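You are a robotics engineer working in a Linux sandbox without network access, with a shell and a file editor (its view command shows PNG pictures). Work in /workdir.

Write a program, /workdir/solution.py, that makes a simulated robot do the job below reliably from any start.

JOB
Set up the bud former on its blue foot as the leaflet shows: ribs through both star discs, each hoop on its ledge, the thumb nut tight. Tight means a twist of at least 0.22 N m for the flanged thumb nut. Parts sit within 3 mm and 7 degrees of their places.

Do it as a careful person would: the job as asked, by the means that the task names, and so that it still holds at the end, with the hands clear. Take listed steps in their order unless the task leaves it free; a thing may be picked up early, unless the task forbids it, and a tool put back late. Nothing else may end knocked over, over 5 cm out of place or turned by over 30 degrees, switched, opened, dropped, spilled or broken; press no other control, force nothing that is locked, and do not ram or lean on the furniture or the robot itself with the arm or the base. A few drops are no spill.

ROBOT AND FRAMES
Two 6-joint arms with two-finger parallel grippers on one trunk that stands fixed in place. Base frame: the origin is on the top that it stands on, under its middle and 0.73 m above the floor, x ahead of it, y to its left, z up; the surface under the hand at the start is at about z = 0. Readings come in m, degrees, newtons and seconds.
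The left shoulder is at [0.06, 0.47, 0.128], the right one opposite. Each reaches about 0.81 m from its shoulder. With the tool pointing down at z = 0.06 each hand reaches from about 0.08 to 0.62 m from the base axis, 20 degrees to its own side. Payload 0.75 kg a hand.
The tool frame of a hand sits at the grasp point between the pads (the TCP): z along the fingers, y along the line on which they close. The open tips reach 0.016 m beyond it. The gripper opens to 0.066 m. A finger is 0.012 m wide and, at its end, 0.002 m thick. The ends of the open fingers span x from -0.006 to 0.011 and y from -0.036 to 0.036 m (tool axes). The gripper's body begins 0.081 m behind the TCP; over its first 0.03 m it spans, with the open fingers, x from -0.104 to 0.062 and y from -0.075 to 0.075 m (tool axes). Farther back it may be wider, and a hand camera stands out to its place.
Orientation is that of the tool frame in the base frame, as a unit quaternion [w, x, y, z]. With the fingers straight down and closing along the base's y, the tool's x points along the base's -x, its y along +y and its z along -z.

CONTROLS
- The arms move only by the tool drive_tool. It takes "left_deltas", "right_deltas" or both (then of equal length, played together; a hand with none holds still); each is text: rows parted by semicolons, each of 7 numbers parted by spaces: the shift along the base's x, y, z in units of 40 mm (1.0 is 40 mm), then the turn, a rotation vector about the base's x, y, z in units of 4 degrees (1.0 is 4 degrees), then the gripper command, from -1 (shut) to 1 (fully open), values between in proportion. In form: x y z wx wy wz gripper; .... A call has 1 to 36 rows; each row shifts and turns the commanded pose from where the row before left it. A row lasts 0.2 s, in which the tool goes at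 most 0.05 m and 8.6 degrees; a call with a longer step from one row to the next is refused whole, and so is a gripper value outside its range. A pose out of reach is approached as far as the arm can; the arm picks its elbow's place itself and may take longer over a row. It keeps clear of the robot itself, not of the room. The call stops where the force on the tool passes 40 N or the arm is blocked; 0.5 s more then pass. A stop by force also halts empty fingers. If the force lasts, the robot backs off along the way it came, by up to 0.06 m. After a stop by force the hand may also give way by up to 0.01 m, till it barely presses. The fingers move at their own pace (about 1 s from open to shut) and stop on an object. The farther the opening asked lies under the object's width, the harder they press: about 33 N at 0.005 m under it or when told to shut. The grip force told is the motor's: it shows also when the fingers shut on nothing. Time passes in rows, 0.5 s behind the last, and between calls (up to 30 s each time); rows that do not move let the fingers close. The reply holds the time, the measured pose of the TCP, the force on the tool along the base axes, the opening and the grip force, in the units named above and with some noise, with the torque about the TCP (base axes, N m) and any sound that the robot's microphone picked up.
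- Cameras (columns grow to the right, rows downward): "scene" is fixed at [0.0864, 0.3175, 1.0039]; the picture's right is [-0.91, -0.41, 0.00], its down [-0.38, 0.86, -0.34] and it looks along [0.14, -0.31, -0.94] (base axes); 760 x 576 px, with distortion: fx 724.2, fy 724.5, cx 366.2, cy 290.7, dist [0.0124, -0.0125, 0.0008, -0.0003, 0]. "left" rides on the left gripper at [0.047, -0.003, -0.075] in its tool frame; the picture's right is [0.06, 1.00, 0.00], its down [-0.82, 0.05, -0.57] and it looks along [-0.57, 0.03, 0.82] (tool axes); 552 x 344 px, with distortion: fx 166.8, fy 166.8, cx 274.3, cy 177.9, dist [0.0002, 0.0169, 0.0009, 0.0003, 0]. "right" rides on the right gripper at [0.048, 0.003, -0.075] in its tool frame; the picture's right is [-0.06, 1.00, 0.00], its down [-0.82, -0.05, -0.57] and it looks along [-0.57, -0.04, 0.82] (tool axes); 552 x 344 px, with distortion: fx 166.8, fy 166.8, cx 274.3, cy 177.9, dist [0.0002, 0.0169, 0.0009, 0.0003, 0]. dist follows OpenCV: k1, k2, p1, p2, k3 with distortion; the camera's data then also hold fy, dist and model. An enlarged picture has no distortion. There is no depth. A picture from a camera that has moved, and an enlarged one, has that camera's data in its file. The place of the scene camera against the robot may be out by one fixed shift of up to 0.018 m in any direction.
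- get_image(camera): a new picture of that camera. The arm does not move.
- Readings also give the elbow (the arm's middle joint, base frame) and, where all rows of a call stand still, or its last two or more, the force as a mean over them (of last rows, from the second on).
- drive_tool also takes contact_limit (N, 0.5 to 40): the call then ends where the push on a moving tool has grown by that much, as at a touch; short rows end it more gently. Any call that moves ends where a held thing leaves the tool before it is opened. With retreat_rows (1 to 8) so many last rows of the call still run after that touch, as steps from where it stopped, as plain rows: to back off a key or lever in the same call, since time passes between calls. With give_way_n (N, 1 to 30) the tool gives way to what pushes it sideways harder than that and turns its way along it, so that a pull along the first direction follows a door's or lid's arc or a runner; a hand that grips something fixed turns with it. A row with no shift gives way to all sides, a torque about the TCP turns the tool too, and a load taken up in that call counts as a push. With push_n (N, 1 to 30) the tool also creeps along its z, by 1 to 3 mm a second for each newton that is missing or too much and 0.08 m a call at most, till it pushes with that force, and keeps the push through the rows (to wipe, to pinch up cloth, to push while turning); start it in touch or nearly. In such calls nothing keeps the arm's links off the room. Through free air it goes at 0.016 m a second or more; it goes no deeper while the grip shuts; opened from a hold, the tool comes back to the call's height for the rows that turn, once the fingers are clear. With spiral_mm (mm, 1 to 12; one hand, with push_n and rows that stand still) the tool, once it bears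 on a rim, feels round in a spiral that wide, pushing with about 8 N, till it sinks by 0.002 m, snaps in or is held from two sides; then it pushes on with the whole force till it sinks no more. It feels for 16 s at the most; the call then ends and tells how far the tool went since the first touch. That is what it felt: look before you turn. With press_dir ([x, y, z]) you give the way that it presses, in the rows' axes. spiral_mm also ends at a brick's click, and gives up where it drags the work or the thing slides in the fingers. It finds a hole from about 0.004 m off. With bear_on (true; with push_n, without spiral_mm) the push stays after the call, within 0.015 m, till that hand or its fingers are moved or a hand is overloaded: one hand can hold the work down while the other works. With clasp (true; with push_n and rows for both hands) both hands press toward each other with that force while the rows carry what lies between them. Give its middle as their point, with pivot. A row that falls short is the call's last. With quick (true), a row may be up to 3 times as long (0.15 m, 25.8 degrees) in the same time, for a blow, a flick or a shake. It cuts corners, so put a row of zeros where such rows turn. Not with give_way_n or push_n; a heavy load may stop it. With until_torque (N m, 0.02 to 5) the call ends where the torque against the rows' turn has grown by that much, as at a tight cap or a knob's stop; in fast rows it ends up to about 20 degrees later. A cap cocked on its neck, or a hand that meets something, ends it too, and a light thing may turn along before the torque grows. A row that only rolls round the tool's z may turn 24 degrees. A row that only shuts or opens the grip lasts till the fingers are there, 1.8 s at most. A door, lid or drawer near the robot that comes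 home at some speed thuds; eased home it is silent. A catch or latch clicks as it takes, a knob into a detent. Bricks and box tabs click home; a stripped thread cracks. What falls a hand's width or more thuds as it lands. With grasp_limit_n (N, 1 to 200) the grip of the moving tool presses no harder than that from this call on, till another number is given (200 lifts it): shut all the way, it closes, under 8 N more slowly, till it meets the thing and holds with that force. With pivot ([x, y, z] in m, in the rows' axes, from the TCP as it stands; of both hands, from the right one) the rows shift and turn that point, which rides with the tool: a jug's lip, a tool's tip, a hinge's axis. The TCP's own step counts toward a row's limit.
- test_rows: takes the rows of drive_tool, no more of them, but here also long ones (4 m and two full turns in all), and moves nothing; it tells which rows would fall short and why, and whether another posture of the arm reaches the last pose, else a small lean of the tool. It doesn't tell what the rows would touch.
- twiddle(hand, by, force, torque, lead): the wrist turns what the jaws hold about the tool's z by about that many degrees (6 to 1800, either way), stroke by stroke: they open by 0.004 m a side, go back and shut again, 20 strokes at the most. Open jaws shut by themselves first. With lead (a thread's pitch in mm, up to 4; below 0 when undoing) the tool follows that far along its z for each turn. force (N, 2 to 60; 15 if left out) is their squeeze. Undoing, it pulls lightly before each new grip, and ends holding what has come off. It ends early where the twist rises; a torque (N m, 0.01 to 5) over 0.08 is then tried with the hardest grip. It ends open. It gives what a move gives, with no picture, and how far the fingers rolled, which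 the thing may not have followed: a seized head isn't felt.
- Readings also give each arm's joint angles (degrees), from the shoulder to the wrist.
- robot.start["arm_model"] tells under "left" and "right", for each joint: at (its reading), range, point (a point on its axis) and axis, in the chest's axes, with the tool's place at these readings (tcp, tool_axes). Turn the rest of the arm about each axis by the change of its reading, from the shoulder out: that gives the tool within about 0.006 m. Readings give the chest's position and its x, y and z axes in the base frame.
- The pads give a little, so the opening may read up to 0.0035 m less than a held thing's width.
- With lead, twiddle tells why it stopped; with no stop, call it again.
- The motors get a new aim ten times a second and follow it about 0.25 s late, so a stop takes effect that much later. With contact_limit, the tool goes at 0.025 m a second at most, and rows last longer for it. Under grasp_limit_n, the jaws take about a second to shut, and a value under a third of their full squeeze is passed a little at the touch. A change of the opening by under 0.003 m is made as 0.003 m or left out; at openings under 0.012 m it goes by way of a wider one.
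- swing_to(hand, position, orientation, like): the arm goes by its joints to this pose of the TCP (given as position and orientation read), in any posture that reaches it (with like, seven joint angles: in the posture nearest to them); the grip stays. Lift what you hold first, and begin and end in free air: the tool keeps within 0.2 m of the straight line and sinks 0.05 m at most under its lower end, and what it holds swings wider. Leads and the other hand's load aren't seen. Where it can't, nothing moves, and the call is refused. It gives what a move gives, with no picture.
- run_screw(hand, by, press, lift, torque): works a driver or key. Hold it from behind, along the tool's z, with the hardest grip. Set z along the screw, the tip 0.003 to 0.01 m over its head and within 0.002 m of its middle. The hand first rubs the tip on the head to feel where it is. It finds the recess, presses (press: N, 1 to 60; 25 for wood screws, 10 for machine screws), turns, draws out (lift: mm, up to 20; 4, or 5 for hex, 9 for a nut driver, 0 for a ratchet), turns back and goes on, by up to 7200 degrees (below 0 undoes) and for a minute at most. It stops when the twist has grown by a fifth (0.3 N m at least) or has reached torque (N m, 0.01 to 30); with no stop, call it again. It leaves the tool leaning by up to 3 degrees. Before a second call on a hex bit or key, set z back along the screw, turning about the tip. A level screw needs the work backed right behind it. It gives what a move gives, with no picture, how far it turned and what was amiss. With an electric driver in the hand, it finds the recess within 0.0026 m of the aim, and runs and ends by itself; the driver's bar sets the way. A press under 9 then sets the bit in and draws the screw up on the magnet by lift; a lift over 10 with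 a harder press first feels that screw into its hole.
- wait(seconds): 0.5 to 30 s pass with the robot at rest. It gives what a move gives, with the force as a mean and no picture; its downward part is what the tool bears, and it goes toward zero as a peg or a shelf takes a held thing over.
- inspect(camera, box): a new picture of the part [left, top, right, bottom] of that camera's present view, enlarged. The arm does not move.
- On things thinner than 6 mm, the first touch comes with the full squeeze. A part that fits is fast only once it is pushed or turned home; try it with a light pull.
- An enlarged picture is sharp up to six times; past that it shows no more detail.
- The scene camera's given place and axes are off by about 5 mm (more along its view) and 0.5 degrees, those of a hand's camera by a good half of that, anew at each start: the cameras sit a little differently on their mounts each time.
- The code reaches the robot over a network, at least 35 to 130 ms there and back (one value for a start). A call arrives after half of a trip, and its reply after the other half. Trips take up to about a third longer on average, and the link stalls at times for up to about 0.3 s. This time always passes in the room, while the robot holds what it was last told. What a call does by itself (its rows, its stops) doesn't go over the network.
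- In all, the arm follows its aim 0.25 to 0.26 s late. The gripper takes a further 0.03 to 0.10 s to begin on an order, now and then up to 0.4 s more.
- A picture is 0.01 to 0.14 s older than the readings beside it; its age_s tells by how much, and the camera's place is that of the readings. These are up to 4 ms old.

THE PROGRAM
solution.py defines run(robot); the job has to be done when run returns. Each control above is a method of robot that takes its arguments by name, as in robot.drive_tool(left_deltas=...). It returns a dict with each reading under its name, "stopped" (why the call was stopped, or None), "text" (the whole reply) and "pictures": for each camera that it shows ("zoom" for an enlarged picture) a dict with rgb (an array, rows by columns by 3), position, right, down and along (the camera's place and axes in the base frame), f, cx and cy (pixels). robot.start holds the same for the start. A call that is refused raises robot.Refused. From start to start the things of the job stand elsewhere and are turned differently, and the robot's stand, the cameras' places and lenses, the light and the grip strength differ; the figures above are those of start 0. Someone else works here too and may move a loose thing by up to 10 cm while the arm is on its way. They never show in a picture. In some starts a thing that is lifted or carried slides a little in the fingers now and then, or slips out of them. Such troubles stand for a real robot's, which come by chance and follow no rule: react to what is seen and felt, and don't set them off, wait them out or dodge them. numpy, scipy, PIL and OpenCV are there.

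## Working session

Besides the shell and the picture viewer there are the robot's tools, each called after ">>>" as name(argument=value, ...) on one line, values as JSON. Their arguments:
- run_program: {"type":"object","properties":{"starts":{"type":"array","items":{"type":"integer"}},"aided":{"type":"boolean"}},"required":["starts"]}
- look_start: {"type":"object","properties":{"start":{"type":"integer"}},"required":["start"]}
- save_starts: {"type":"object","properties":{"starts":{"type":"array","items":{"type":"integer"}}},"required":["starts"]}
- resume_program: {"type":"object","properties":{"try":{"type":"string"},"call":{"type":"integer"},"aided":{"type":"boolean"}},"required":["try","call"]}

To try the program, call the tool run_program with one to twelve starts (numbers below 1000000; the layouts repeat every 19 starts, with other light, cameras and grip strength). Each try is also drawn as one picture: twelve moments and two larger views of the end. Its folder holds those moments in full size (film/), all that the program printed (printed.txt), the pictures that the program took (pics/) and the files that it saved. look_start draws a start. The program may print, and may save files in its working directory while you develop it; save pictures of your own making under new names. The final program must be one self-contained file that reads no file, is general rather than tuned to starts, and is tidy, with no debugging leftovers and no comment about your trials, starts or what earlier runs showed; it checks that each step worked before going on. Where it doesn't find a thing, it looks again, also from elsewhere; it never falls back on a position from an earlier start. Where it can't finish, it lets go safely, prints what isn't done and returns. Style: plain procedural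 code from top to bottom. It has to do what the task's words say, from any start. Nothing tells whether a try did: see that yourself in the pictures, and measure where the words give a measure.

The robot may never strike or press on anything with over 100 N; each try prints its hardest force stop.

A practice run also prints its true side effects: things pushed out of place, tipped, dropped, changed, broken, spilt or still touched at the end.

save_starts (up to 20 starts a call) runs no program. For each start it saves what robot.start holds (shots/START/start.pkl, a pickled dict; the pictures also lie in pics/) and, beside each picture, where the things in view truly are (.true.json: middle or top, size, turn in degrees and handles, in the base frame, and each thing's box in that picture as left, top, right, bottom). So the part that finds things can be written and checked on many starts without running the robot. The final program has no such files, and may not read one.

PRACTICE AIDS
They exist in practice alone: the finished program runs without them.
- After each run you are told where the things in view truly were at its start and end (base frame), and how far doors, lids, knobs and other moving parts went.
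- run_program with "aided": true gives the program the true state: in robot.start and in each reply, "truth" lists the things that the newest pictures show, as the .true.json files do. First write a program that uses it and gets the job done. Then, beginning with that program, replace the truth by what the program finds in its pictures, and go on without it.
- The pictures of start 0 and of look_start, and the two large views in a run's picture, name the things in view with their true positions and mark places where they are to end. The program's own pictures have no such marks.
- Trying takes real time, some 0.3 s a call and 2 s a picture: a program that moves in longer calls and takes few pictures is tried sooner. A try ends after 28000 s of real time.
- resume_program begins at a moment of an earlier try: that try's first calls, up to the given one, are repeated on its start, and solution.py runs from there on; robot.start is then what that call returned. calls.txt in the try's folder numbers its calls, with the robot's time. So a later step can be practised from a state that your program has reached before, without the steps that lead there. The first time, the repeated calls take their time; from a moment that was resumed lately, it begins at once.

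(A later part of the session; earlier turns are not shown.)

```bash
cd /workdir && ls && wc -l src/*.py dev.py && cat src/a_geo.py
```

```text
build.sh
dev.py
exp.py
lib0.py
mont.py
pics
runs
shots
sm.py
solution.py
src
start0
sv.py
t1.py
t10.py
t11.py
t12.py
t13.py
t14.py
t2.py
t3.py
t4.py
t5.py
t6.py
t7.py
t8.py
t9.py
v
  153 src/a_geo.py
  157 src/b_fit.py
  108 src/c_parts.py
   81 src/d_arm.py
  178 src/e_move.py
   95 src/f_look.py
   45 src/g_find.py
   22 src/z_debug.py
   67 dev.py
  906 total
from itertools import product

import cv2
import numpy as np
from scipy.optimize import least_squares
from scipy.spatial import ConvexHull
from scipy.spatial.transform import Rotation

# Lengths are in millimetres and angles in degrees. A pose is a 4 x 4 matrix.

X, Y, Z = np.eye(3)
SAME = np.eye(4)


# ---------------------------------------------------------------- poses

def pose(shift=(0, 0, 0), turn=(0, 0, 0)):
    T = np.eye(4)
    T[:3, :3] = cv2.Rodrigues(np.radians(np.array(turn, float)))[0]
    T[:3, 3] = shift
    return T


def spin(angle):
    return pose(turn=(0, 0, angle))


def inv(T):
    return np.linalg.inv(T)


def apply(T, points):
    return np.asarray(points, float) @ T[:3, :3].T + T[:3, 3]


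def turn_of(T):
    axis = np.array([T[2, 1] - T[1, 2], T[0, 2] - T[2, 0], T[1, 0] - T[0, 1]]) / 2
    return np.degrees(axis if norm(axis) < 1e-3 and np.trace(T) > 3 else cv2.Rodrigues(T[:3, :3].copy())[0][:, 0])


def norm(v):
    return np.sqrt(np.square(v).sum(-1))


def unit(v):
    return v / np.maximum(norm(v), 1e-9)[..., None]


def azimuth(v):
    return np.degrees(np.arctan2(v[1], v[0]))


def heading(angle):
    return np.array([np.cos(np.radians(angle)), np.sin(np.radians(angle)), 0.0])


def wrap(angle, period=360):
    return (angle + period / 2) % period - period / 2


def tilt_of(T):
    return np.degrees(np.arccos(np.clip(T[2, 2], -1, 1)))


def nudged(T, step):
    """T shifted by step[:3] and turned about its own origin by step[3:], in the outer frame's axes."""
    N = pose(turn=step[3:]) @ T
    N[:3, 3] = T[:3, 3] + step[:3]
    return N


def gap(A, B):
    """The step that nudges pose A onto pose B."""
    return np.r_[B[:3, 3] - A[:3, 3], turn_of(B @ inv(A))]


# ---------------------------------------------------------------- shapes

def prism(outline, z0, z1):
    return np.array([[x, y, z] for z in (z0, z1) for x, y in outline], float)


def block(x0, x1, y0, y1, z0, z1):
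    return prism([(x0, y0), (x1, y0), (x1, y1), (x0, y1)], z0, z1)


def circle(radius, sides=48, start=0):
    return [radius * heading(start + 360 * k / sides)[:2] for k in range(sides)]


def rod(radius, z0, z1, sides=32):
    return prism(circle(radius, sides), z0, z1)


def around(pieces, count):
    return [apply(spin(360 * k / count), p) for k in range(count) for p in pieces]


def shape(pieces, spacing=1.5):
    """A rigid body made of convex pieces: their bounding planes, and points on its edges and on its skin."""
    planes, rows, skin = [], [], []
    for index, corners in enumerate(pieces):
        hull = ConvexHull(corners)
        planes.append(hull.equations[np.unique(hull.equations.round(4) + 0.0, axis=0, return_index=True)[1]])
        for face, neighbours in enumerate(hull.neighbors):
            triangle = corners[hull.simplices[face]]
            count = int(norm(triangle - np.roll(triangle, 1, 0)).max() / (2.5 * spacing)) + 1
            i, j = np.triu_indices(count + 1)
            skin.append(np.stack([i, j - i, count - j], 1) @ triangle / count)
            for k, other in enumerate(neighbours):
                n1, n2 = hull.equations[face, :3], hull.equations[other, :3]
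                if other > face and n1 @ n2 < 0.9995:
                    a, b = np.delete(triangle, k, 0)
                    count = max(1, round(norm(b - a) / spacing))
                    rows += [[index, *a + (b - a) * (m + 0.5) / count, *unit(b - a), *n1, *n2] for m in range(count)]
    rows, corners = np.array(rows), np.vstack(pieces)
    for index, p in enumerate(planes):
        rows = rows[((rows[:, 1:4] @ p[:, :3].T + p[:, 3]).max(1) > 0.02) | (rows[:, 0] == index)]
    skin = np.vstack([corners, *skin])
    skin = skin[np.unique((skin // (2.5 * spacing)).astype(int), axis=0, return_index=True)[1]]
    middle = (corners.min(0) + corners.max(0)) / 2
    return dict(planes=planes, points=rows[:, 1:4], along=rows[:, 4:7], n1=rows[:, 7:10], n2=rows[:, 10:],
                corners=corners, skin=skin, middle=middle, radius=norm(corners - middle).max())


def hidden(points, eye, bodies):
    """Which points one of the (shape, pose) bodies hides from the eye."""
    out = np.zeros(len(points), bool)
    for body, T in bodies:
        e, p = apply(inv(T), eye), apply(inv(T), points)
        near = np.flatnonzero(~out & (norm(np.cross(unit(p - e), body["middle"] - e)) < body["radius"]))
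        for planes in body["planes"] if len(near) else ():
            start = planes[:, :3] @ e + planes[:, 3] + 0.1
            end = p[near] @ planes[:, :3].T + planes[:, 3] + 0.1
            cross = start / np.where(np.abs(start - end) < 1e-9, 1e-9, start - end)
            enter = np.where(start > 0, np.where(end < 0, cross, 2), 0).max(1)
            leave = np.where((start <= 0) & (end > 0), cross, 1).min(1)
            out[near] |= enter < leave
    return out


def clearance(bodies, cloud):
    """How near the (shape, pose) bodies come to the table or to a point of the cloud, 40 at the most."""
    least = 40
    for body, T in bodies:
        offset = cloud - apply(T, body["middle"])
        near = apply(inv(T), cloud[np.einsum("ij,ij->i", offset, offset) < (body["radius"] + least) ** 2])
        least = min(least, apply(T, body["corners"])[:, 2].min())
        for planes in body["planes"] if len(near) else ():
            least = min(least, (planes[:, :3] @ near.T + planes[:, 3:]).max(0).min())
        if least < 0:
            break
    return least
```

```bash
cd /workdir && cat src/b_fit.py src/c_parts.py
```

```text
# ---------------------------------------------------------------- fitting shapes to pictures

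def make_view(picture):
    """A picture with its camera's pose and its colour gradients."""
    T = np.eye(4)
    axes = np.stack([picture["right"], picture["down"], picture["along"]], 1)
    T[:3, :3] = Rotation.from_matrix(axes).as_matrix()
    T[:3, 3] = np.array(picture["position"]) * 1000
    rgb = np.ascontiguousarray(picture["rgb"])
    soft = cv2.GaussianBlur(np.sqrt(rgb.astype(np.float32) + 8) * 16, (0, 0), 0.9)
    slopes = np.dstack([cv2.Sobel(soft, -1, 1, 0, scale=0.125), cv2.Sobel(soft, -1, 0, 1, scale=0.125)])
    return dict(T=T, rgb=rgb, slopes=slopes, f=np.array([picture["f"], picture.get("fy", picture["f"])]),
                centre=np.array([picture["cx"], picture["cy"]]), dist=picture.get("dist"))


def project(view, points):
    p = apply(inv(view["T"]), points)
    xy = p[..., :2] / np.maximum(p[..., 2:], 1e-3)
    if view["dist"] is not None:
        k1, k2, p1, p2, _ = view["dist"]
        xy = np.clip(xy, -3, 3)
        x, y, r2 = xy[..., 0], xy[..., 1], (xy ** 2).sum(-1)
        s = 1 + k1 * r2 + k2 * r2 ** 2
        xy = np.stack([x * s + 2 * p1 * x * y + p2 * (r2 + 2 * x * x), y * s + p1 * (r2 + 2 * y * y) + 2 * p2 * x * y], -1)
    return xy * view["f"] + view["centre"]


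def in_frame(view, uv, margin=3):
    size = np.array(view["rgb"].shape[1::-1])
    return ((uv >= margin) & (uv < size - margin)).all(-1)


def sample(image, uv):
    uv = uv.astype(np.float32)
    return cv2.remap(image, uv[..., 0], uv[..., 1], cv2.INTER_LINEAR, borderMode=cv2.BORDER_CONSTANT)


def edge_strength(view, uv, normal):
    """How sharply the colour changes along the normals, less a share of its change across them."""
    gx, gy = sample(view["slopes"][..., :3], uv), sample(view["slopes"][..., 3:], uv)
    nx, ny = normal[..., :1], normal[..., 1:]
    return np.maximum(norm(gx * nx + gy * ny) - 0.7 * norm(gx * ny - gy * nx), 0)


def seen_edges(view, bodies, others=(), most=900):
    """Points and directions along those edges of the (shape, pose) bodies that the view should show."""
    eye, points, along = view["T"][:3, 3], [], []
    for body, T in bodies:
        ray = unit(apply(inv(T), eye) - body["points"])
        f1, f2 = (ray * body["n1"]).sum(1) > 0, (ray * body["n2"]).sum(1) > 0
        sharp = (body["n1"] * body["n2"]).sum(1) < 0.7
        keep = ((f1 != f2) | (sharp & f1)) & (np.abs((ray * body["along"]).sum(1)) < 0.97)
        points.append(apply(T, body["points"][keep]))
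        along.append(body["along"][keep] @ T[:3, :3].T)
    points, along = np.vstack(points), np.vstack(along)
    keep = np.flatnonzero(in_frame(view, project(view, points)))
    keep = np.random.default_rng(0).permutation(keep)[:2 * most]
    keep = keep[~hidden(points[keep], eye, [*bodies, *others])][:most]
    return points[keep], along[keep]


def edge_normals(view, points, along):
    uv = project(view, points)
    d = unit(project(view, points + 0.2 * along) - uv)
    return uv, np.stack([-d[..., 1], d[..., 0]], -1)


def edge_offsets(view, uv, normal, reach):
    """For each point, how many pixels along its normal the likeliest edge lies, and how plain it is."""
    steps = np.arange(-np.ceil(reach) - 1, np.ceil(reach) + 1.1, 0.5)
    s = edge_strength(view, uv[:, None] + normal[:, None] * steps[:, None], normal[:, None])
    left, mid, right = s[:, :-2], s[:, 1:-1], s[:, 2:]
    plain = mid / (mid + 3.0) * ((mid >= left) & (mid > right) & (mid > 0.8))
    best = (plain * np.exp(-0.5 * (steps[1:-1] / (0.7 * reach)) ** 2)).argmax(1)
    k = np.arange(len(uv)), best
    fine = 0.25 * (right[k] - left[k]) / np.maximum(2 * mid[k] - left[k] - right[k], 1e-6)
    return steps[1:-1][best] + np.clip(fine, -0.25, 0.25), plain[k]


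def fit(views, parts, T, spread, others=(), reaches=(8, 5, 3, 2), prior=None):
    """Refine the pose T of a group of (shape, pose within the group) parts on the edges in the views.

    spread is the doubt about the prior pose, as six numbers or as a covariance. Returns the pose, the share of
    the expected edges that the pictures bear out, and the covariance that is left.
    """
    prior = T if prior is None else prior
    spread = np.array(spread, float)
    trust = np.diag(spread ** -2.0) if spread.ndim == 1 else np.linalg.inv(spread)
    info, share = trust, 0.0
    for stage, reach in enumerate(reaches):
        if stage in (0, 2):
            edges = [seen_edges(v, [(b, T @ P) for b, P in parts], [*others, *v.get("fingers", ())]) for v in views]
            edges = [(v, apply(inv(T), p), a @ T[:3, :3]) for v, (p, a) in zip(views, edges) if len(p) >= 8]
        if not edges:
            break
        for _ in range(3):
            rows, offsets, plains = [], [], []
            for view, local, along in edges:
                points = apply(T, local)
                uv, normal = edge_normals(view, points, along @ T[:3, :3].T)
                offset, plain = edge_offsets(view, uv, normal, reach)
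                slope = np.stack([((project(view, points + 0.05 * e) - uv) * normal).sum(1) * 20 for e in (X, Y, Z)], 1)
                rows.append(np.hstack([slope, np.radians(np.cross(points - T[:3, 3], slope))]))
                offsets.append(offset)
                plains.append(plain)
            J, offset, plain = np.vstack(rows), np.concatenate(offsets), np.concatenate(plains)
            step = np.zeros(6)
            for _ in range(4):
                miss = offset - J @ step
                weight = plain / (1 + (miss / (0.35 * reach)) ** 2) ** 2 * min(1, 150 / len(plain))
                info = trust + J.T @ (J * weight[:, None])
                step = np.linalg.solve(info, J.T @ (weight * offset) + trust @ gap(T, prior))
            T = nudged(T, step)
            share = np.mean((plain > 0.25) & (np.abs(miss) < 1.2))
    return T, share, np.linalg.inv(info)


def edge_maps(view, blur):
    """Edge strength for each of eight directions, spread over a few pixels."""
    if ("maps", blur) not in view:
        gx, gy, maps = view["slopes"][..., :3], view["slopes"][..., 3:], []
        for k in range(8):
            nx, ny = heading(22.5 * k)[:2].astype(np.float32)
            s = np.maximum(norm(gx * nx + gy * ny) - 1.5 * norm(gx * ny - gy * nx), 0)
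            s = cv2.GaussianBlur(s / (s + 5), (0, 0), blur)
            maps.append(s - cv2.GaussianBlur(s, (0, 0), 4 * blur))
        view["maps", blur] = np.array(maps)
    return view["maps", blur]


def slide(view, parts, poses, reach, others=(), blur=1.5, keep=3):
    """Slide the parts' outline over the picture by up to reach pixels, for each pose; the best few results."""
    maps, reach, found = edge_maps(view, blur), int(reach), []
    padded = np.pad(maps, ((0, 0), (reach, reach), (reach, reach)))
    for T in poses:
        points, along = seen_edges(view, [(b, T @ P) for b, P in parts], [*others, *view.get("fingers", ())], 300)
        if len(points) < 8:
            continue
        uv, normal = edge_normals(view, points, along)
        kinds = np.round(np.degrees(np.arctan2(normal[:, 1], normal[:, 0])) / 22.5).astype(int) % 8
        score = sum(padded[k, v:v + 2 * reach + 1, u:u + 2 * reach + 1] for k, (u, v) in zip(kinds, uv.round().astype(int)))
        score = score / len(points)
        depth = np.median(apply(inv(view["T"]), points)[:, 2])
        peaks = np.argwhere(score == cv2.dilate(score, np.ones((7, 7), np.uint8)))
        for v, u in peaks[np.argsort(-score[tuple(peaks.T)])[:keep]]:
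            shift = view["T"][:3, :2] @ ((np.array([u, v]) - reach) / view["f"] * depth)
            found.append((score[v, u], pose(shift) @ T))
    return [T for _, T in sorted(found, key=lambda f: -f[0])[:keep]]


def match(view, parts, poses, reach, spread, others=(), keep=3):
    """Search round the poses and refine the best few; the one that the picture bears out best."""
    fits = [fit([view], parts, T, spread, others, (6, 4, 3, 2), min(poses, key=lambda P: norm(gap(P, T))))
            for T in slide(view, parts, poses, reach, others, keep=keep)]
    return max(fits, key=lambda f: f[1], default=(poses[0], 0.0, np.diag(np.full(6, 1e4))))


# ---------------------------------------------------------------- the parts of the kit

PLATE_TOP, SQUARE_TOP, ROD_TOP, RIB_TOP = 14.3, 153.7, 172.0, 154.3
RACK_TOP, RACK_PITCH = 12.0, 36.0


def foot_pieces():
    walls = [block(16.8, 49.5, 3.43, 6.3, PLATE_TOP, 27.75), block(16.8, 49.5, -6.3, -3.43, PLATE_TOP, 27.75),
             block(16.8, 19.68, -3.43, 3.43, PLATE_TOP, 27.75), block(46.65, 49.5, -3.43, 3.43, PLATE_TOP, 27.75)]
    tip = np.vstack([rod(3.94, SQUARE_TOP, ROD_TOP - 0.9, 24), rod(3.04, SQUARE_TOP, ROD_TOP, 24)])
    return [block(-4.82, 4.82, -4.82, 4.82, PLATE_TOP, SQUARE_TOP), tip, rod(75, 0, PLATE_TOP, 72)] + around(walls, 8)


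def disc_pieces(radius):
    """Eight teeth round a core with a square hole. The slots lie at whole multiples of 45 degrees."""
    mouth = np.degrees(np.arcsin(3.4 / radius))
    a, b = (19.3, 3.4), apply(spin(45), (19.3, -3.4, 0))[:2]
    tooth = prism([a, *[radius * heading(t)[:2] for t in np.linspace(mouth, 45 - mouth, 6)], b], 0, 8)
    half = np.array([(5.3, 5.3), a, b, 19.3 * heading(45)[:2]])
    return around([prism([*half, *half * (1, -1)], 0, 8)], 4) + around([tooth], 8)


def rib_pieces():
    """x runs outward from the former's axis and z upward from the end of the tab."""
    outlines = [[(46, 0), (46, 14.85)], [(46, 14.85), (62.2, 26.8), (70.85, 42.2), (72, 55.2)],
                [(66.1, 55.2), (66.1, 62.5), (63.55, 76.3), (59, 89.3)],
                [(53.1, 89.3), (53.1, 95.6), (49.1, 108.6), (43.1, 119.75)], [(37.1, 119.75), (37.1, 125.6), (27.9, 140)]]
    return [np.array([(r, y, z) for r, z in [(20, o[0][1]), *o, (20, o[-1][1])] for y in (-3, 3)], float) for o in outlines]


def rack_pieces():
    """The board and sockets that the ribs come in, with the first rib's frame at the origin."""
    sockets = [block(16.5, 49.4, k * RACK_PITCH - 5.3, k * RACK_PITCH + 5.3, 0, 13.1) for k in range(8)]
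    return [block(-2.8, 69, -20, 7 * RACK_PITCH + 20, -RACK_TOP, 0)] + sockets


def hoop_pieces(radius):
    wire = [(radius + r, 0, z) for r, z in circle(1.6, 8)]
    return around([np.vstack([wire, apply(spin(10), wire)])], 36)


def grasp(point, lean, depth, flip=0, side=0):
    """The tool's pose on a part: it closes along the part's y on the point, which lies depth beyond the TCP."""
    return pose(point, (side, 0, 0)) @ pose(turn=(0, 180 - lean, 0)) @ spin(flip) @ pose((-2.5, 0, -depth))


def sleeve_kind(height):
    ends = [SAME, pose((0, 0, height), (0, 180, 0))]
    return dict(pieces=[rod(12, 0, height), rod(7.45, -0.1, height + 0.1)], colour="black",
                turns=[end @ spin(a) for end in ends for a in range(0, 360, 15)],
                rests={height: [SAME], 12: [spin(a) @ pose((-height / 2, 0, 12), (0, 90, 0)) for a in range(0, 180, 12)]},
                grasps=[(0.0, 24, grasp((0, 0, height - 11), lean, 8)) for lean in range(-100, 101, 10)])


def disc_kind(radius, colour):
    """A disc is wider than the jaws, so they pinch two or three of its teeth by the outer corners."""
    grasps = []
    for teeth in (2, 3):
        x, y, _ = radius * heading(22.5 * teeth - np.degrees(np.arcsin(3.4 / radius)))
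        for lean, flip, low, turn in product(range(-10, 51, 10), (0, 180), (-2, 1.5), (0, 45)) if y < 30 else ():
            G = grasp((0, 0, 0), lean, 16, flip)
            pad = apply(G, np.vstack([np.linspace((a, 0, 16), (b, 0, -29.4), 90) for a, b in ((-2.6, -19.5), (7.6, 16.4))]))
            lift = low - pad[:, 2].min()
            front = pad[np.abs(pad[:, 2] + lift - 4) < 4, 0].max()
            cost = abs(lean - 15) / 30 + (low > 0) + (teeth == 2)
            grasps.append((cost, 2 * y, spin(turn + 22.5 * teeth) @ pose((3.4 - x - front, 0, lift)) @ G))
    return dict(pieces=disc_pieces(radius), colour=colour, turns=[spin(a) for a in range(0, 360, 90)], grasps=grasps,
                rests={z + 8: [pose((0, 0, z), (0, 0, a)) for a in range(0, 45, 5)] for z in (24, 0)})


def rib_kind():
    grasps = [(abs(lean + 15) / 40 + (z - 70) / 80, 6, grasp((r, 0, z), lean, 8, flip))
              for (r, z), lean, flip in product(((28, 126), (33, 113), (41, 100), (49, 84), (55, 68)), range(-80, 41, 10), (0, 180))]
    return dict(pieces=rib_pieces(), colour="wood", turns=[SAME], grasps=grasps,
                rests={6: [spin(a) @ pose((0, 0, 3), (side, 0, 0)) @ pose((-46, 0, -70)) for side in (90, -90) for a in range(0, 360, 5)]})


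def hoop_kind(radius):
    grasps = [(abs(lean) / 30 + abs(side) / 20, 4, grasp((0, radius, 0), lean, 11.5, flip, side))
              for lean, flip, side in product(range(-30, 31, 15), (0, 180), (0, -15, -30))]
    return dict(pieces=hoop_pieces(radius), colour="steel", turns=[spin(a) for a in np.arange(0, 360, 22.5)],
                grasps=grasps, rests={z: [pose((0, 0, z))] for z in (30, 2)})


def nut_kind():
    return dict(pieces=[rod(27, 0, 3.8), rod(15, 3.8, 20, 12), rod(4.5, -0.1, 20.1)], colour="brass",
                turns=[spin(a) for a in range(0, 360, 30)], rests={4: [spin(a) for a in (0, 10, 20)]},
                grasps=[(abs(lean) / 8, 29, spin(15) @ grasp((0, 0, 13), lean, 10)) for lean in range(-30, 31, 10)])


def make_kinds():
    """For each kind of part: its shape, the turns that map it onto itself, its ways to rest and to be held."""
    kinds = {"short sleeve": sleeve_kind(36), "long sleeve": sleeve_kind(52),
             "wide disc": disc_kind(42, "red"), "narrow disc": disc_kind(33, "yellow"), "rib": rib_kind(),
             "large hoop": hoop_kind(69.5), "middle hoop": hoop_kind(56.5), "small hoop": hoop_kind(40.5),
             "nut": nut_kind(), "foot": dict(pieces=foot_pieces()), "rack": dict(pieces=rack_pieces())}
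    for kind in kinds.values():
        kind["body"] = shape(kind["pieces"])
        kind["hull"] = shape([np.vstack(kind["pieces"])], 10)
    return kinds


KINDS = make_kinds()
SEAT_HEIGHTS = {"short sleeve": 14.3, "wide disc": 50.3, "long sleeve": 58.3, "narrow disc": 110.3, "rib": PLATE_TOP,
                "large hoop": 71.5, "middle hoop": 105.6, "small hoop": 136.0, "nut": RIB_TOP}
LEAFLET = shape([apply(pose(turn=(0, 30.5, 0)), block(0, 1, -212, 212, 0, 300))], 5)
```

```bash
cd /workdir && cat src/d_arm.py src/e_move.py
```

```text
# ---------------------------------------------------------------- the arms' geometry

# Joints: the waist's azimuth, the upper arm's lean, the elbow's bend, and the wrist's roll, pitch and twist.
LOWEST = np.array([-125, -40, 14, -150, 16, -163])
HIGHEST = np.array([125, 78, 152, 150, 122, 163])
DEAD_BAND = np.array([0.25, 1.0, 0.4, 0.3, 0.4, 0.35])
FULL_OPENING = 66.0


def finger_shape(side):
    cuts = [prism(np.array([(x0, y0), (x1, y0), (x1, y1), (x0, y1)]) * (1, side), z, z)
            for x0, x1, y0, y1, z in ((-2.6, 7.6, 0, 1.7, 16), (-19.5, 16.4, 4.8, 21.8, -29.4), (-31, 31, 7, 30, -48), (-31, 31, 9, 31, -81))]
    return shape([np.vstack(cuts[:2]), np.vstack(cuts[1:])], 3)


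FINGERS = {side: finger_shape(side) for side in (1, -1)}
GRIPPER = shape([block(-108, 66, -79, 79, -135, -77), block(-55, 55, -55, 55, -235, -135)], 6)
FOREARM = shape([block(-50, 50, -50, 50, -330, 30)], 8)

state = {}
arms = {}
things = {}
fixtures = {}


def make_arm(model, chest):
    """An arm's size, and its calibration: joint offsets, the camera's offset on its mount, and the joints' sag."""
    point, tcp = np.array(model["point"]) * 1000, np.array(model["tcp"]) * 1000
    return dict(shoulder=point[1] + np.array(chest) * 1000, upper=norm(point[3] - point[1]), fore=norm(point[5] - point[3]),
                hand=norm(tcp - point[5]), cal=np.zeros(16), grip=1.0, load=None, hold=SAME)


def links(arm, q):
    """Poses of the forearm at the wrist and of the tool."""
    elbow = pose(arm["shoulder"], (0, 0, q[0])) @ pose(turn=(0, q[1], 0)) @ pose((0, 0, arm["upper"]), (0, q[2], 0))
    wrist = elbow @ pose((0, 0, arm["fore"]), (0, 0, q[3]))
    return wrist, wrist @ pose(turn=(0, q[4], 0)) @ pose((0, 0, arm["hand"]), (0, 0, q[5]))


def joints_for(arm, T):
    """Elbow-up joint angles that put the tool at T; the arm is stretched where T is out of reach."""
    d = T[:3, 3] - arm["hand"] * T[:3, 2] - arm["shoulder"]
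    a, b = arm["upper"], arm["fore"]
    c = min(max(norm(d), 50), a + b - 1e-3)
    bend = np.degrees(np.arccos((c * c - a * a - b * b) / (2 * a * b)))
    lean = np.degrees(np.arccos(unit(d)[2]) - np.arccos((a * a + c * c - b * b) / (2 * a * c)))
    W = (spin(azimuth(d)) @ pose(turn=(0, lean + bend, 0)))[:3, :3].T @ T[:3, :3]
    return np.array([azimuth(d), lean, bend, azimuth(W[:, 2]), tilt_of(W), azimuth(W[2] * (-1, 1, 0))])


def joint_errors(cal, q):
    """How far the joints truly are from what their motors read: a fixed offset and a sag under weight."""
    lean, fore, roll, pitch = np.radians([q[1], q[1] + q[2], q[3], q[4]])
    weight = [np.sin(lean), np.sin(fore), -np.sin(fore) * np.sin(roll) * np.sin(pitch),
              np.sin(fore) * np.cos(roll) * np.cos(pitch) + np.cos(fore) * np.sin(pitch)]
    return cal[:6] + np.r_[0, cal[12:] * weight, 0]


def tool_at(arm, q):
    """Where the tool truly is when the motors read q."""
    return links(arm, q + joint_errors(arm["cal"], q))[1]


def joints_to(arm, T):
    """What the motors must read for the tool to be truly at T."""
    q = joints_for(arm, T)
    return q - joint_errors(arm["cal"], q - arm["cal"][:6])


def strain(arm, q):
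    """How awkward a posture is; endless beyond the joints' ranges or with the elbow out to the side of the table."""
    spare = np.minimum(q - LOWEST, HIGHEST - q)
    sideways = arm["upper"] * np.sin(np.radians(q[1] - 11)) * np.sin(np.radians(q[0])) * np.sign(arm["shoulder"][1])
    return np.inf if spare.min() < 0 or sideways > 60 else np.exp(-spare / 12).sum() + (q[3] / 120) ** 2


def solids(arm, q, opening):
    wrist, tool = links(arm, q + joint_errors(arm["cal"], q))
    return [(body, tool @ pose((0, side * opening / 2, 0))) for side, body in FINGERS.items()] + [(GRIPPER, tool), (FOREARM, wrist)]


# ---------------------------------------------------------------- moving the arms

class Trouble(Exception):
    """A step did not come out as it should."""


def other(hand):
    return "right" if hand == "left" else "left"


def read_pose(hand):
    w, x, y, z = state["readings"][hand + "_orientation"]
    return pose(np.array(state["readings"][hand + "_position"]) * 1000, Rotation.from_quat([x, y, z, w]).as_rotvec(degrees=True))


def joints_now(hand):
    return joints_for(arms[hand], read_pose(hand))


def tool_pose(hand):
    return tool_at(arms[hand], joints_now(hand))


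def opening_now(hand):
    return state["readings"][hand + "_grip_width"] * 1000


def play(hand, steps, **options):
    """Drive the hand by the steps, one row each."""
    arm = arms[hand]
    for first in range(0, len(steps), 36):
        rows = ["%.5f %.5f %.5f %.5f %.5f %.5f %.3f" % (*s[:3] / 40, *s[3:] / 4, arm["grip"]) for s in steps[first:first + 36]]
        reply = state["robot"].drive_tool(**{hand + "_deltas": "; ".join(rows)}, **options)
        state["readings"].update(reply)
        if reply["stopped"]:
            arm["aim"] = read_pose(hand)
            raise Trouble(f"the {hand} hand was stopped: {reply['stopped']}")


def drive(hand, path, **options):
    """Command the motors through the joint angles of the path."""
    arm, steps = arms[hand], []
    for q in path:
        T = links(arm, q)[1]
        step, arm["aim"] = gap(arm["aim"], T), T
        count = int(max(norm(step[:3]) / 45, norm(step[3:]) / 8)) + 1
        steps += [step / count] * count
    play(hand, steps, **options)


def led(path):
    """The path after its first point, with each joint led by its dead band in the direction that it moves."""
    path = np.array(path)
    return list(path[1:] + DEAD_BAND * np.clip(np.diff(path, axis=0) / 0.06, -1, 1))


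def follow(hand, path, free=True):
    """Follow the path and come to rest at its end. In free air, what is missed tells where the command really is."""
    arm, rows = arms[hand], led(path)
    drive(hand, rows + [rows[-1]] * 2 + [path[-1]])
    if free:
        arm["aim"] = nudged(arm["aim"], 0.5 * gap(arm["aim"], read_pose(hand)))


def line(hand, A, B, pace):
    step = gap(A, B)
    count = int(max(norm(step[:3]) / pace, norm(step[3:]) / 3)) + 1
    return [joints_to(arms[hand], nudged(A, step * k / count)) for k in range(count + 1)]


def glide(hand, T, pace=6, free=True):
    """Move the tool straight to T by pace millimetres a row."""
    follow(hand, line(hand, tool_pose(hand), T, pace), free)


def settle(hand, T, within=(0.8, 0.8, 1.3), point=(0, 0, 0), tries=6):
    """Nudge the tool until a point that rides on it is within these distances of where T puts it."""
    for _ in range(tries):
        now = tool_pose(hand)
        miss, turn = apply(T, point) - apply(now, point), gap(now, T)[3:]
        if (np.abs(miss) < within).all() and norm(turn) < 0.7:
            return
        goal = nudged(now, np.r_[0, 0, 0, turn * (norm(turn) > 0.45)])
        glide(hand, pose(apply(T, point) - apply(goal, point)) @ goal)


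def set_jaws(hand, opening, **options):
    arms[hand]["grip"] = min(2 * opening / FULL_OPENING - 1, 1)
    play(hand, [np.zeros(6)], **options)


def body_of(name):
    return KINDS[things[name]["kind"]]["body"]


def bodies(without=()):
    """Shape and pose of each part whose place is known, those in a hand included."""
    for hand, arm in arms.items():
        if arm["load"]:
            things[arm["load"]]["T"] = tool_pose(hand) @ arm["hold"]
    return [(body_of(name), t["T"]) for name, t in things.items() if t["T"] is not None and name not in without]


def obstacles(hand, without=()):
    """Points on all that the hand must not touch."""
    idle = other(hand)
    solid = [*bodies([*without, arms[hand]["load"]]), *fixtures.values(), *solids(arms[idle], joints_now(idle), opening_now(idle))]
    return np.vstack([apply(T, body["skin"]) for body, T in solid])


def room(hand, q, cloud):
    """The clearance of the hand and its load in a posture."""
    arm = arms[hand]
    load = [(KINDS[things[arm["load"]]["kind"]]["hull"], tool_at(arm, q) @ arm["hold"])] if arm["load"] else []
    return clearance(load + solids(arm, q, opening_now(hand)), cloud)


def spaced(arm, stops, pace):
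    """Joint angles through the stops, about pace millimetres apart at the hand."""
    path = [stops[0]]
    for a, b in zip(stops, stops[1:]):
        places = [tool_at(arm, q) for q in np.linspace(a, b, 5)]
        steps = np.array([gap(A, B) for A, B in zip(places, places[1:])])
        length = max(norm(steps[:, :3]).sum(), 4 * norm(steps[:, 3:]).sum(), 4 * np.abs(b - a).max())
        path += list(np.linspace(a, b, int(length / pace) + 2)[1:])
    return path


def raised(arm, q, shift):
    """A posture with the hand shifted as far as the arm reaches."""
    T = pose(shift) @ tool_at(arm, q)
    wrist = T[:3, 3] - arm["hand"] * T[:3, 2] - arm["shoulder"]
    high = joints_to(arm, pose(unit(wrist) * min(0, 590 - norm(wrist))) @ T)
    high[5] = q[5] + wrap(high[5] - q[5])
    return np.clip(high, LOWEST + 1, HIGHEST - 1)


def route(hand, goal):
    """Postures on a way to the goal that keeps clear of everything: straight, over the top, or round about."""
    arm, start, cloud, rng = arms[hand], joints_now(hand), obstacles(hand), np.random.default_rng(0)
    ends = [(room(hand, q, cloud), tool_at(arm, q)) for q in (start, goal)]

    def clear(q, margin):
        away = [(space, gap(T, tool_at(arm, q))) for space, T in ends]
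        needed = min(margin, *[space - 1.5 + 0.12 * max(norm(d[:3]) + norm(d[3:]) - 20, 0) for space, d in away])
        return room(hand, q, cloud) >= needed

    lifts = sorted(product((0, 30, 60, 100, 150, 200), repeat=2), key=sum)
    for margin in (20, 10):
        for k in range(260):
            shifts = np.outer(lifts[k], Z) if k < len(lifts) else rng.uniform((-90, -90, 0), (90, 90, 200), (2, 3))
            stops = [start, raised(arm, start, shifts[0]), raised(arm, goal, shifts[1]), goal] if k else [start, goal]
            if k > 100:
                stops.insert(2, raised(arm, (stops[1] + stops[2]) / 2, rng.uniform((-150, -150, 0), (150, 150, 150))))
            path = spaced(arm, stops, 14)[1:-1]
            if all(strain(arm, q) < np.inf for q in path[2:]) and all(clear(q, margin) for q in rng.permutation(path)):
                return stops
    raise Trouble(f"no free way for the {hand} hand")


def travel(hand, goal):
    """Go to a posture by a free way, slowly at its two ends."""
    path = spaced(arms[hand], route(hand, goal), 7)
    picked, k = [], 0
    while k < len(path) - 1:
        picked.append(path[k])
        k += min(4, 1 + min(k, len(path) - k - 1) // 5)
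    follow(hand, picked + [goal])


def park(hand):
    """Bring the hand to rest high above its own side of the table."""
    arm = arms[hand]
    goal = joints_to(arm, pose(arm["shoulder"] + (290, 0, 120), (0, 165, 0)))
    if np.abs(goal - joints_now(hand)).max() > 5:
        travel(hand, goal)
```

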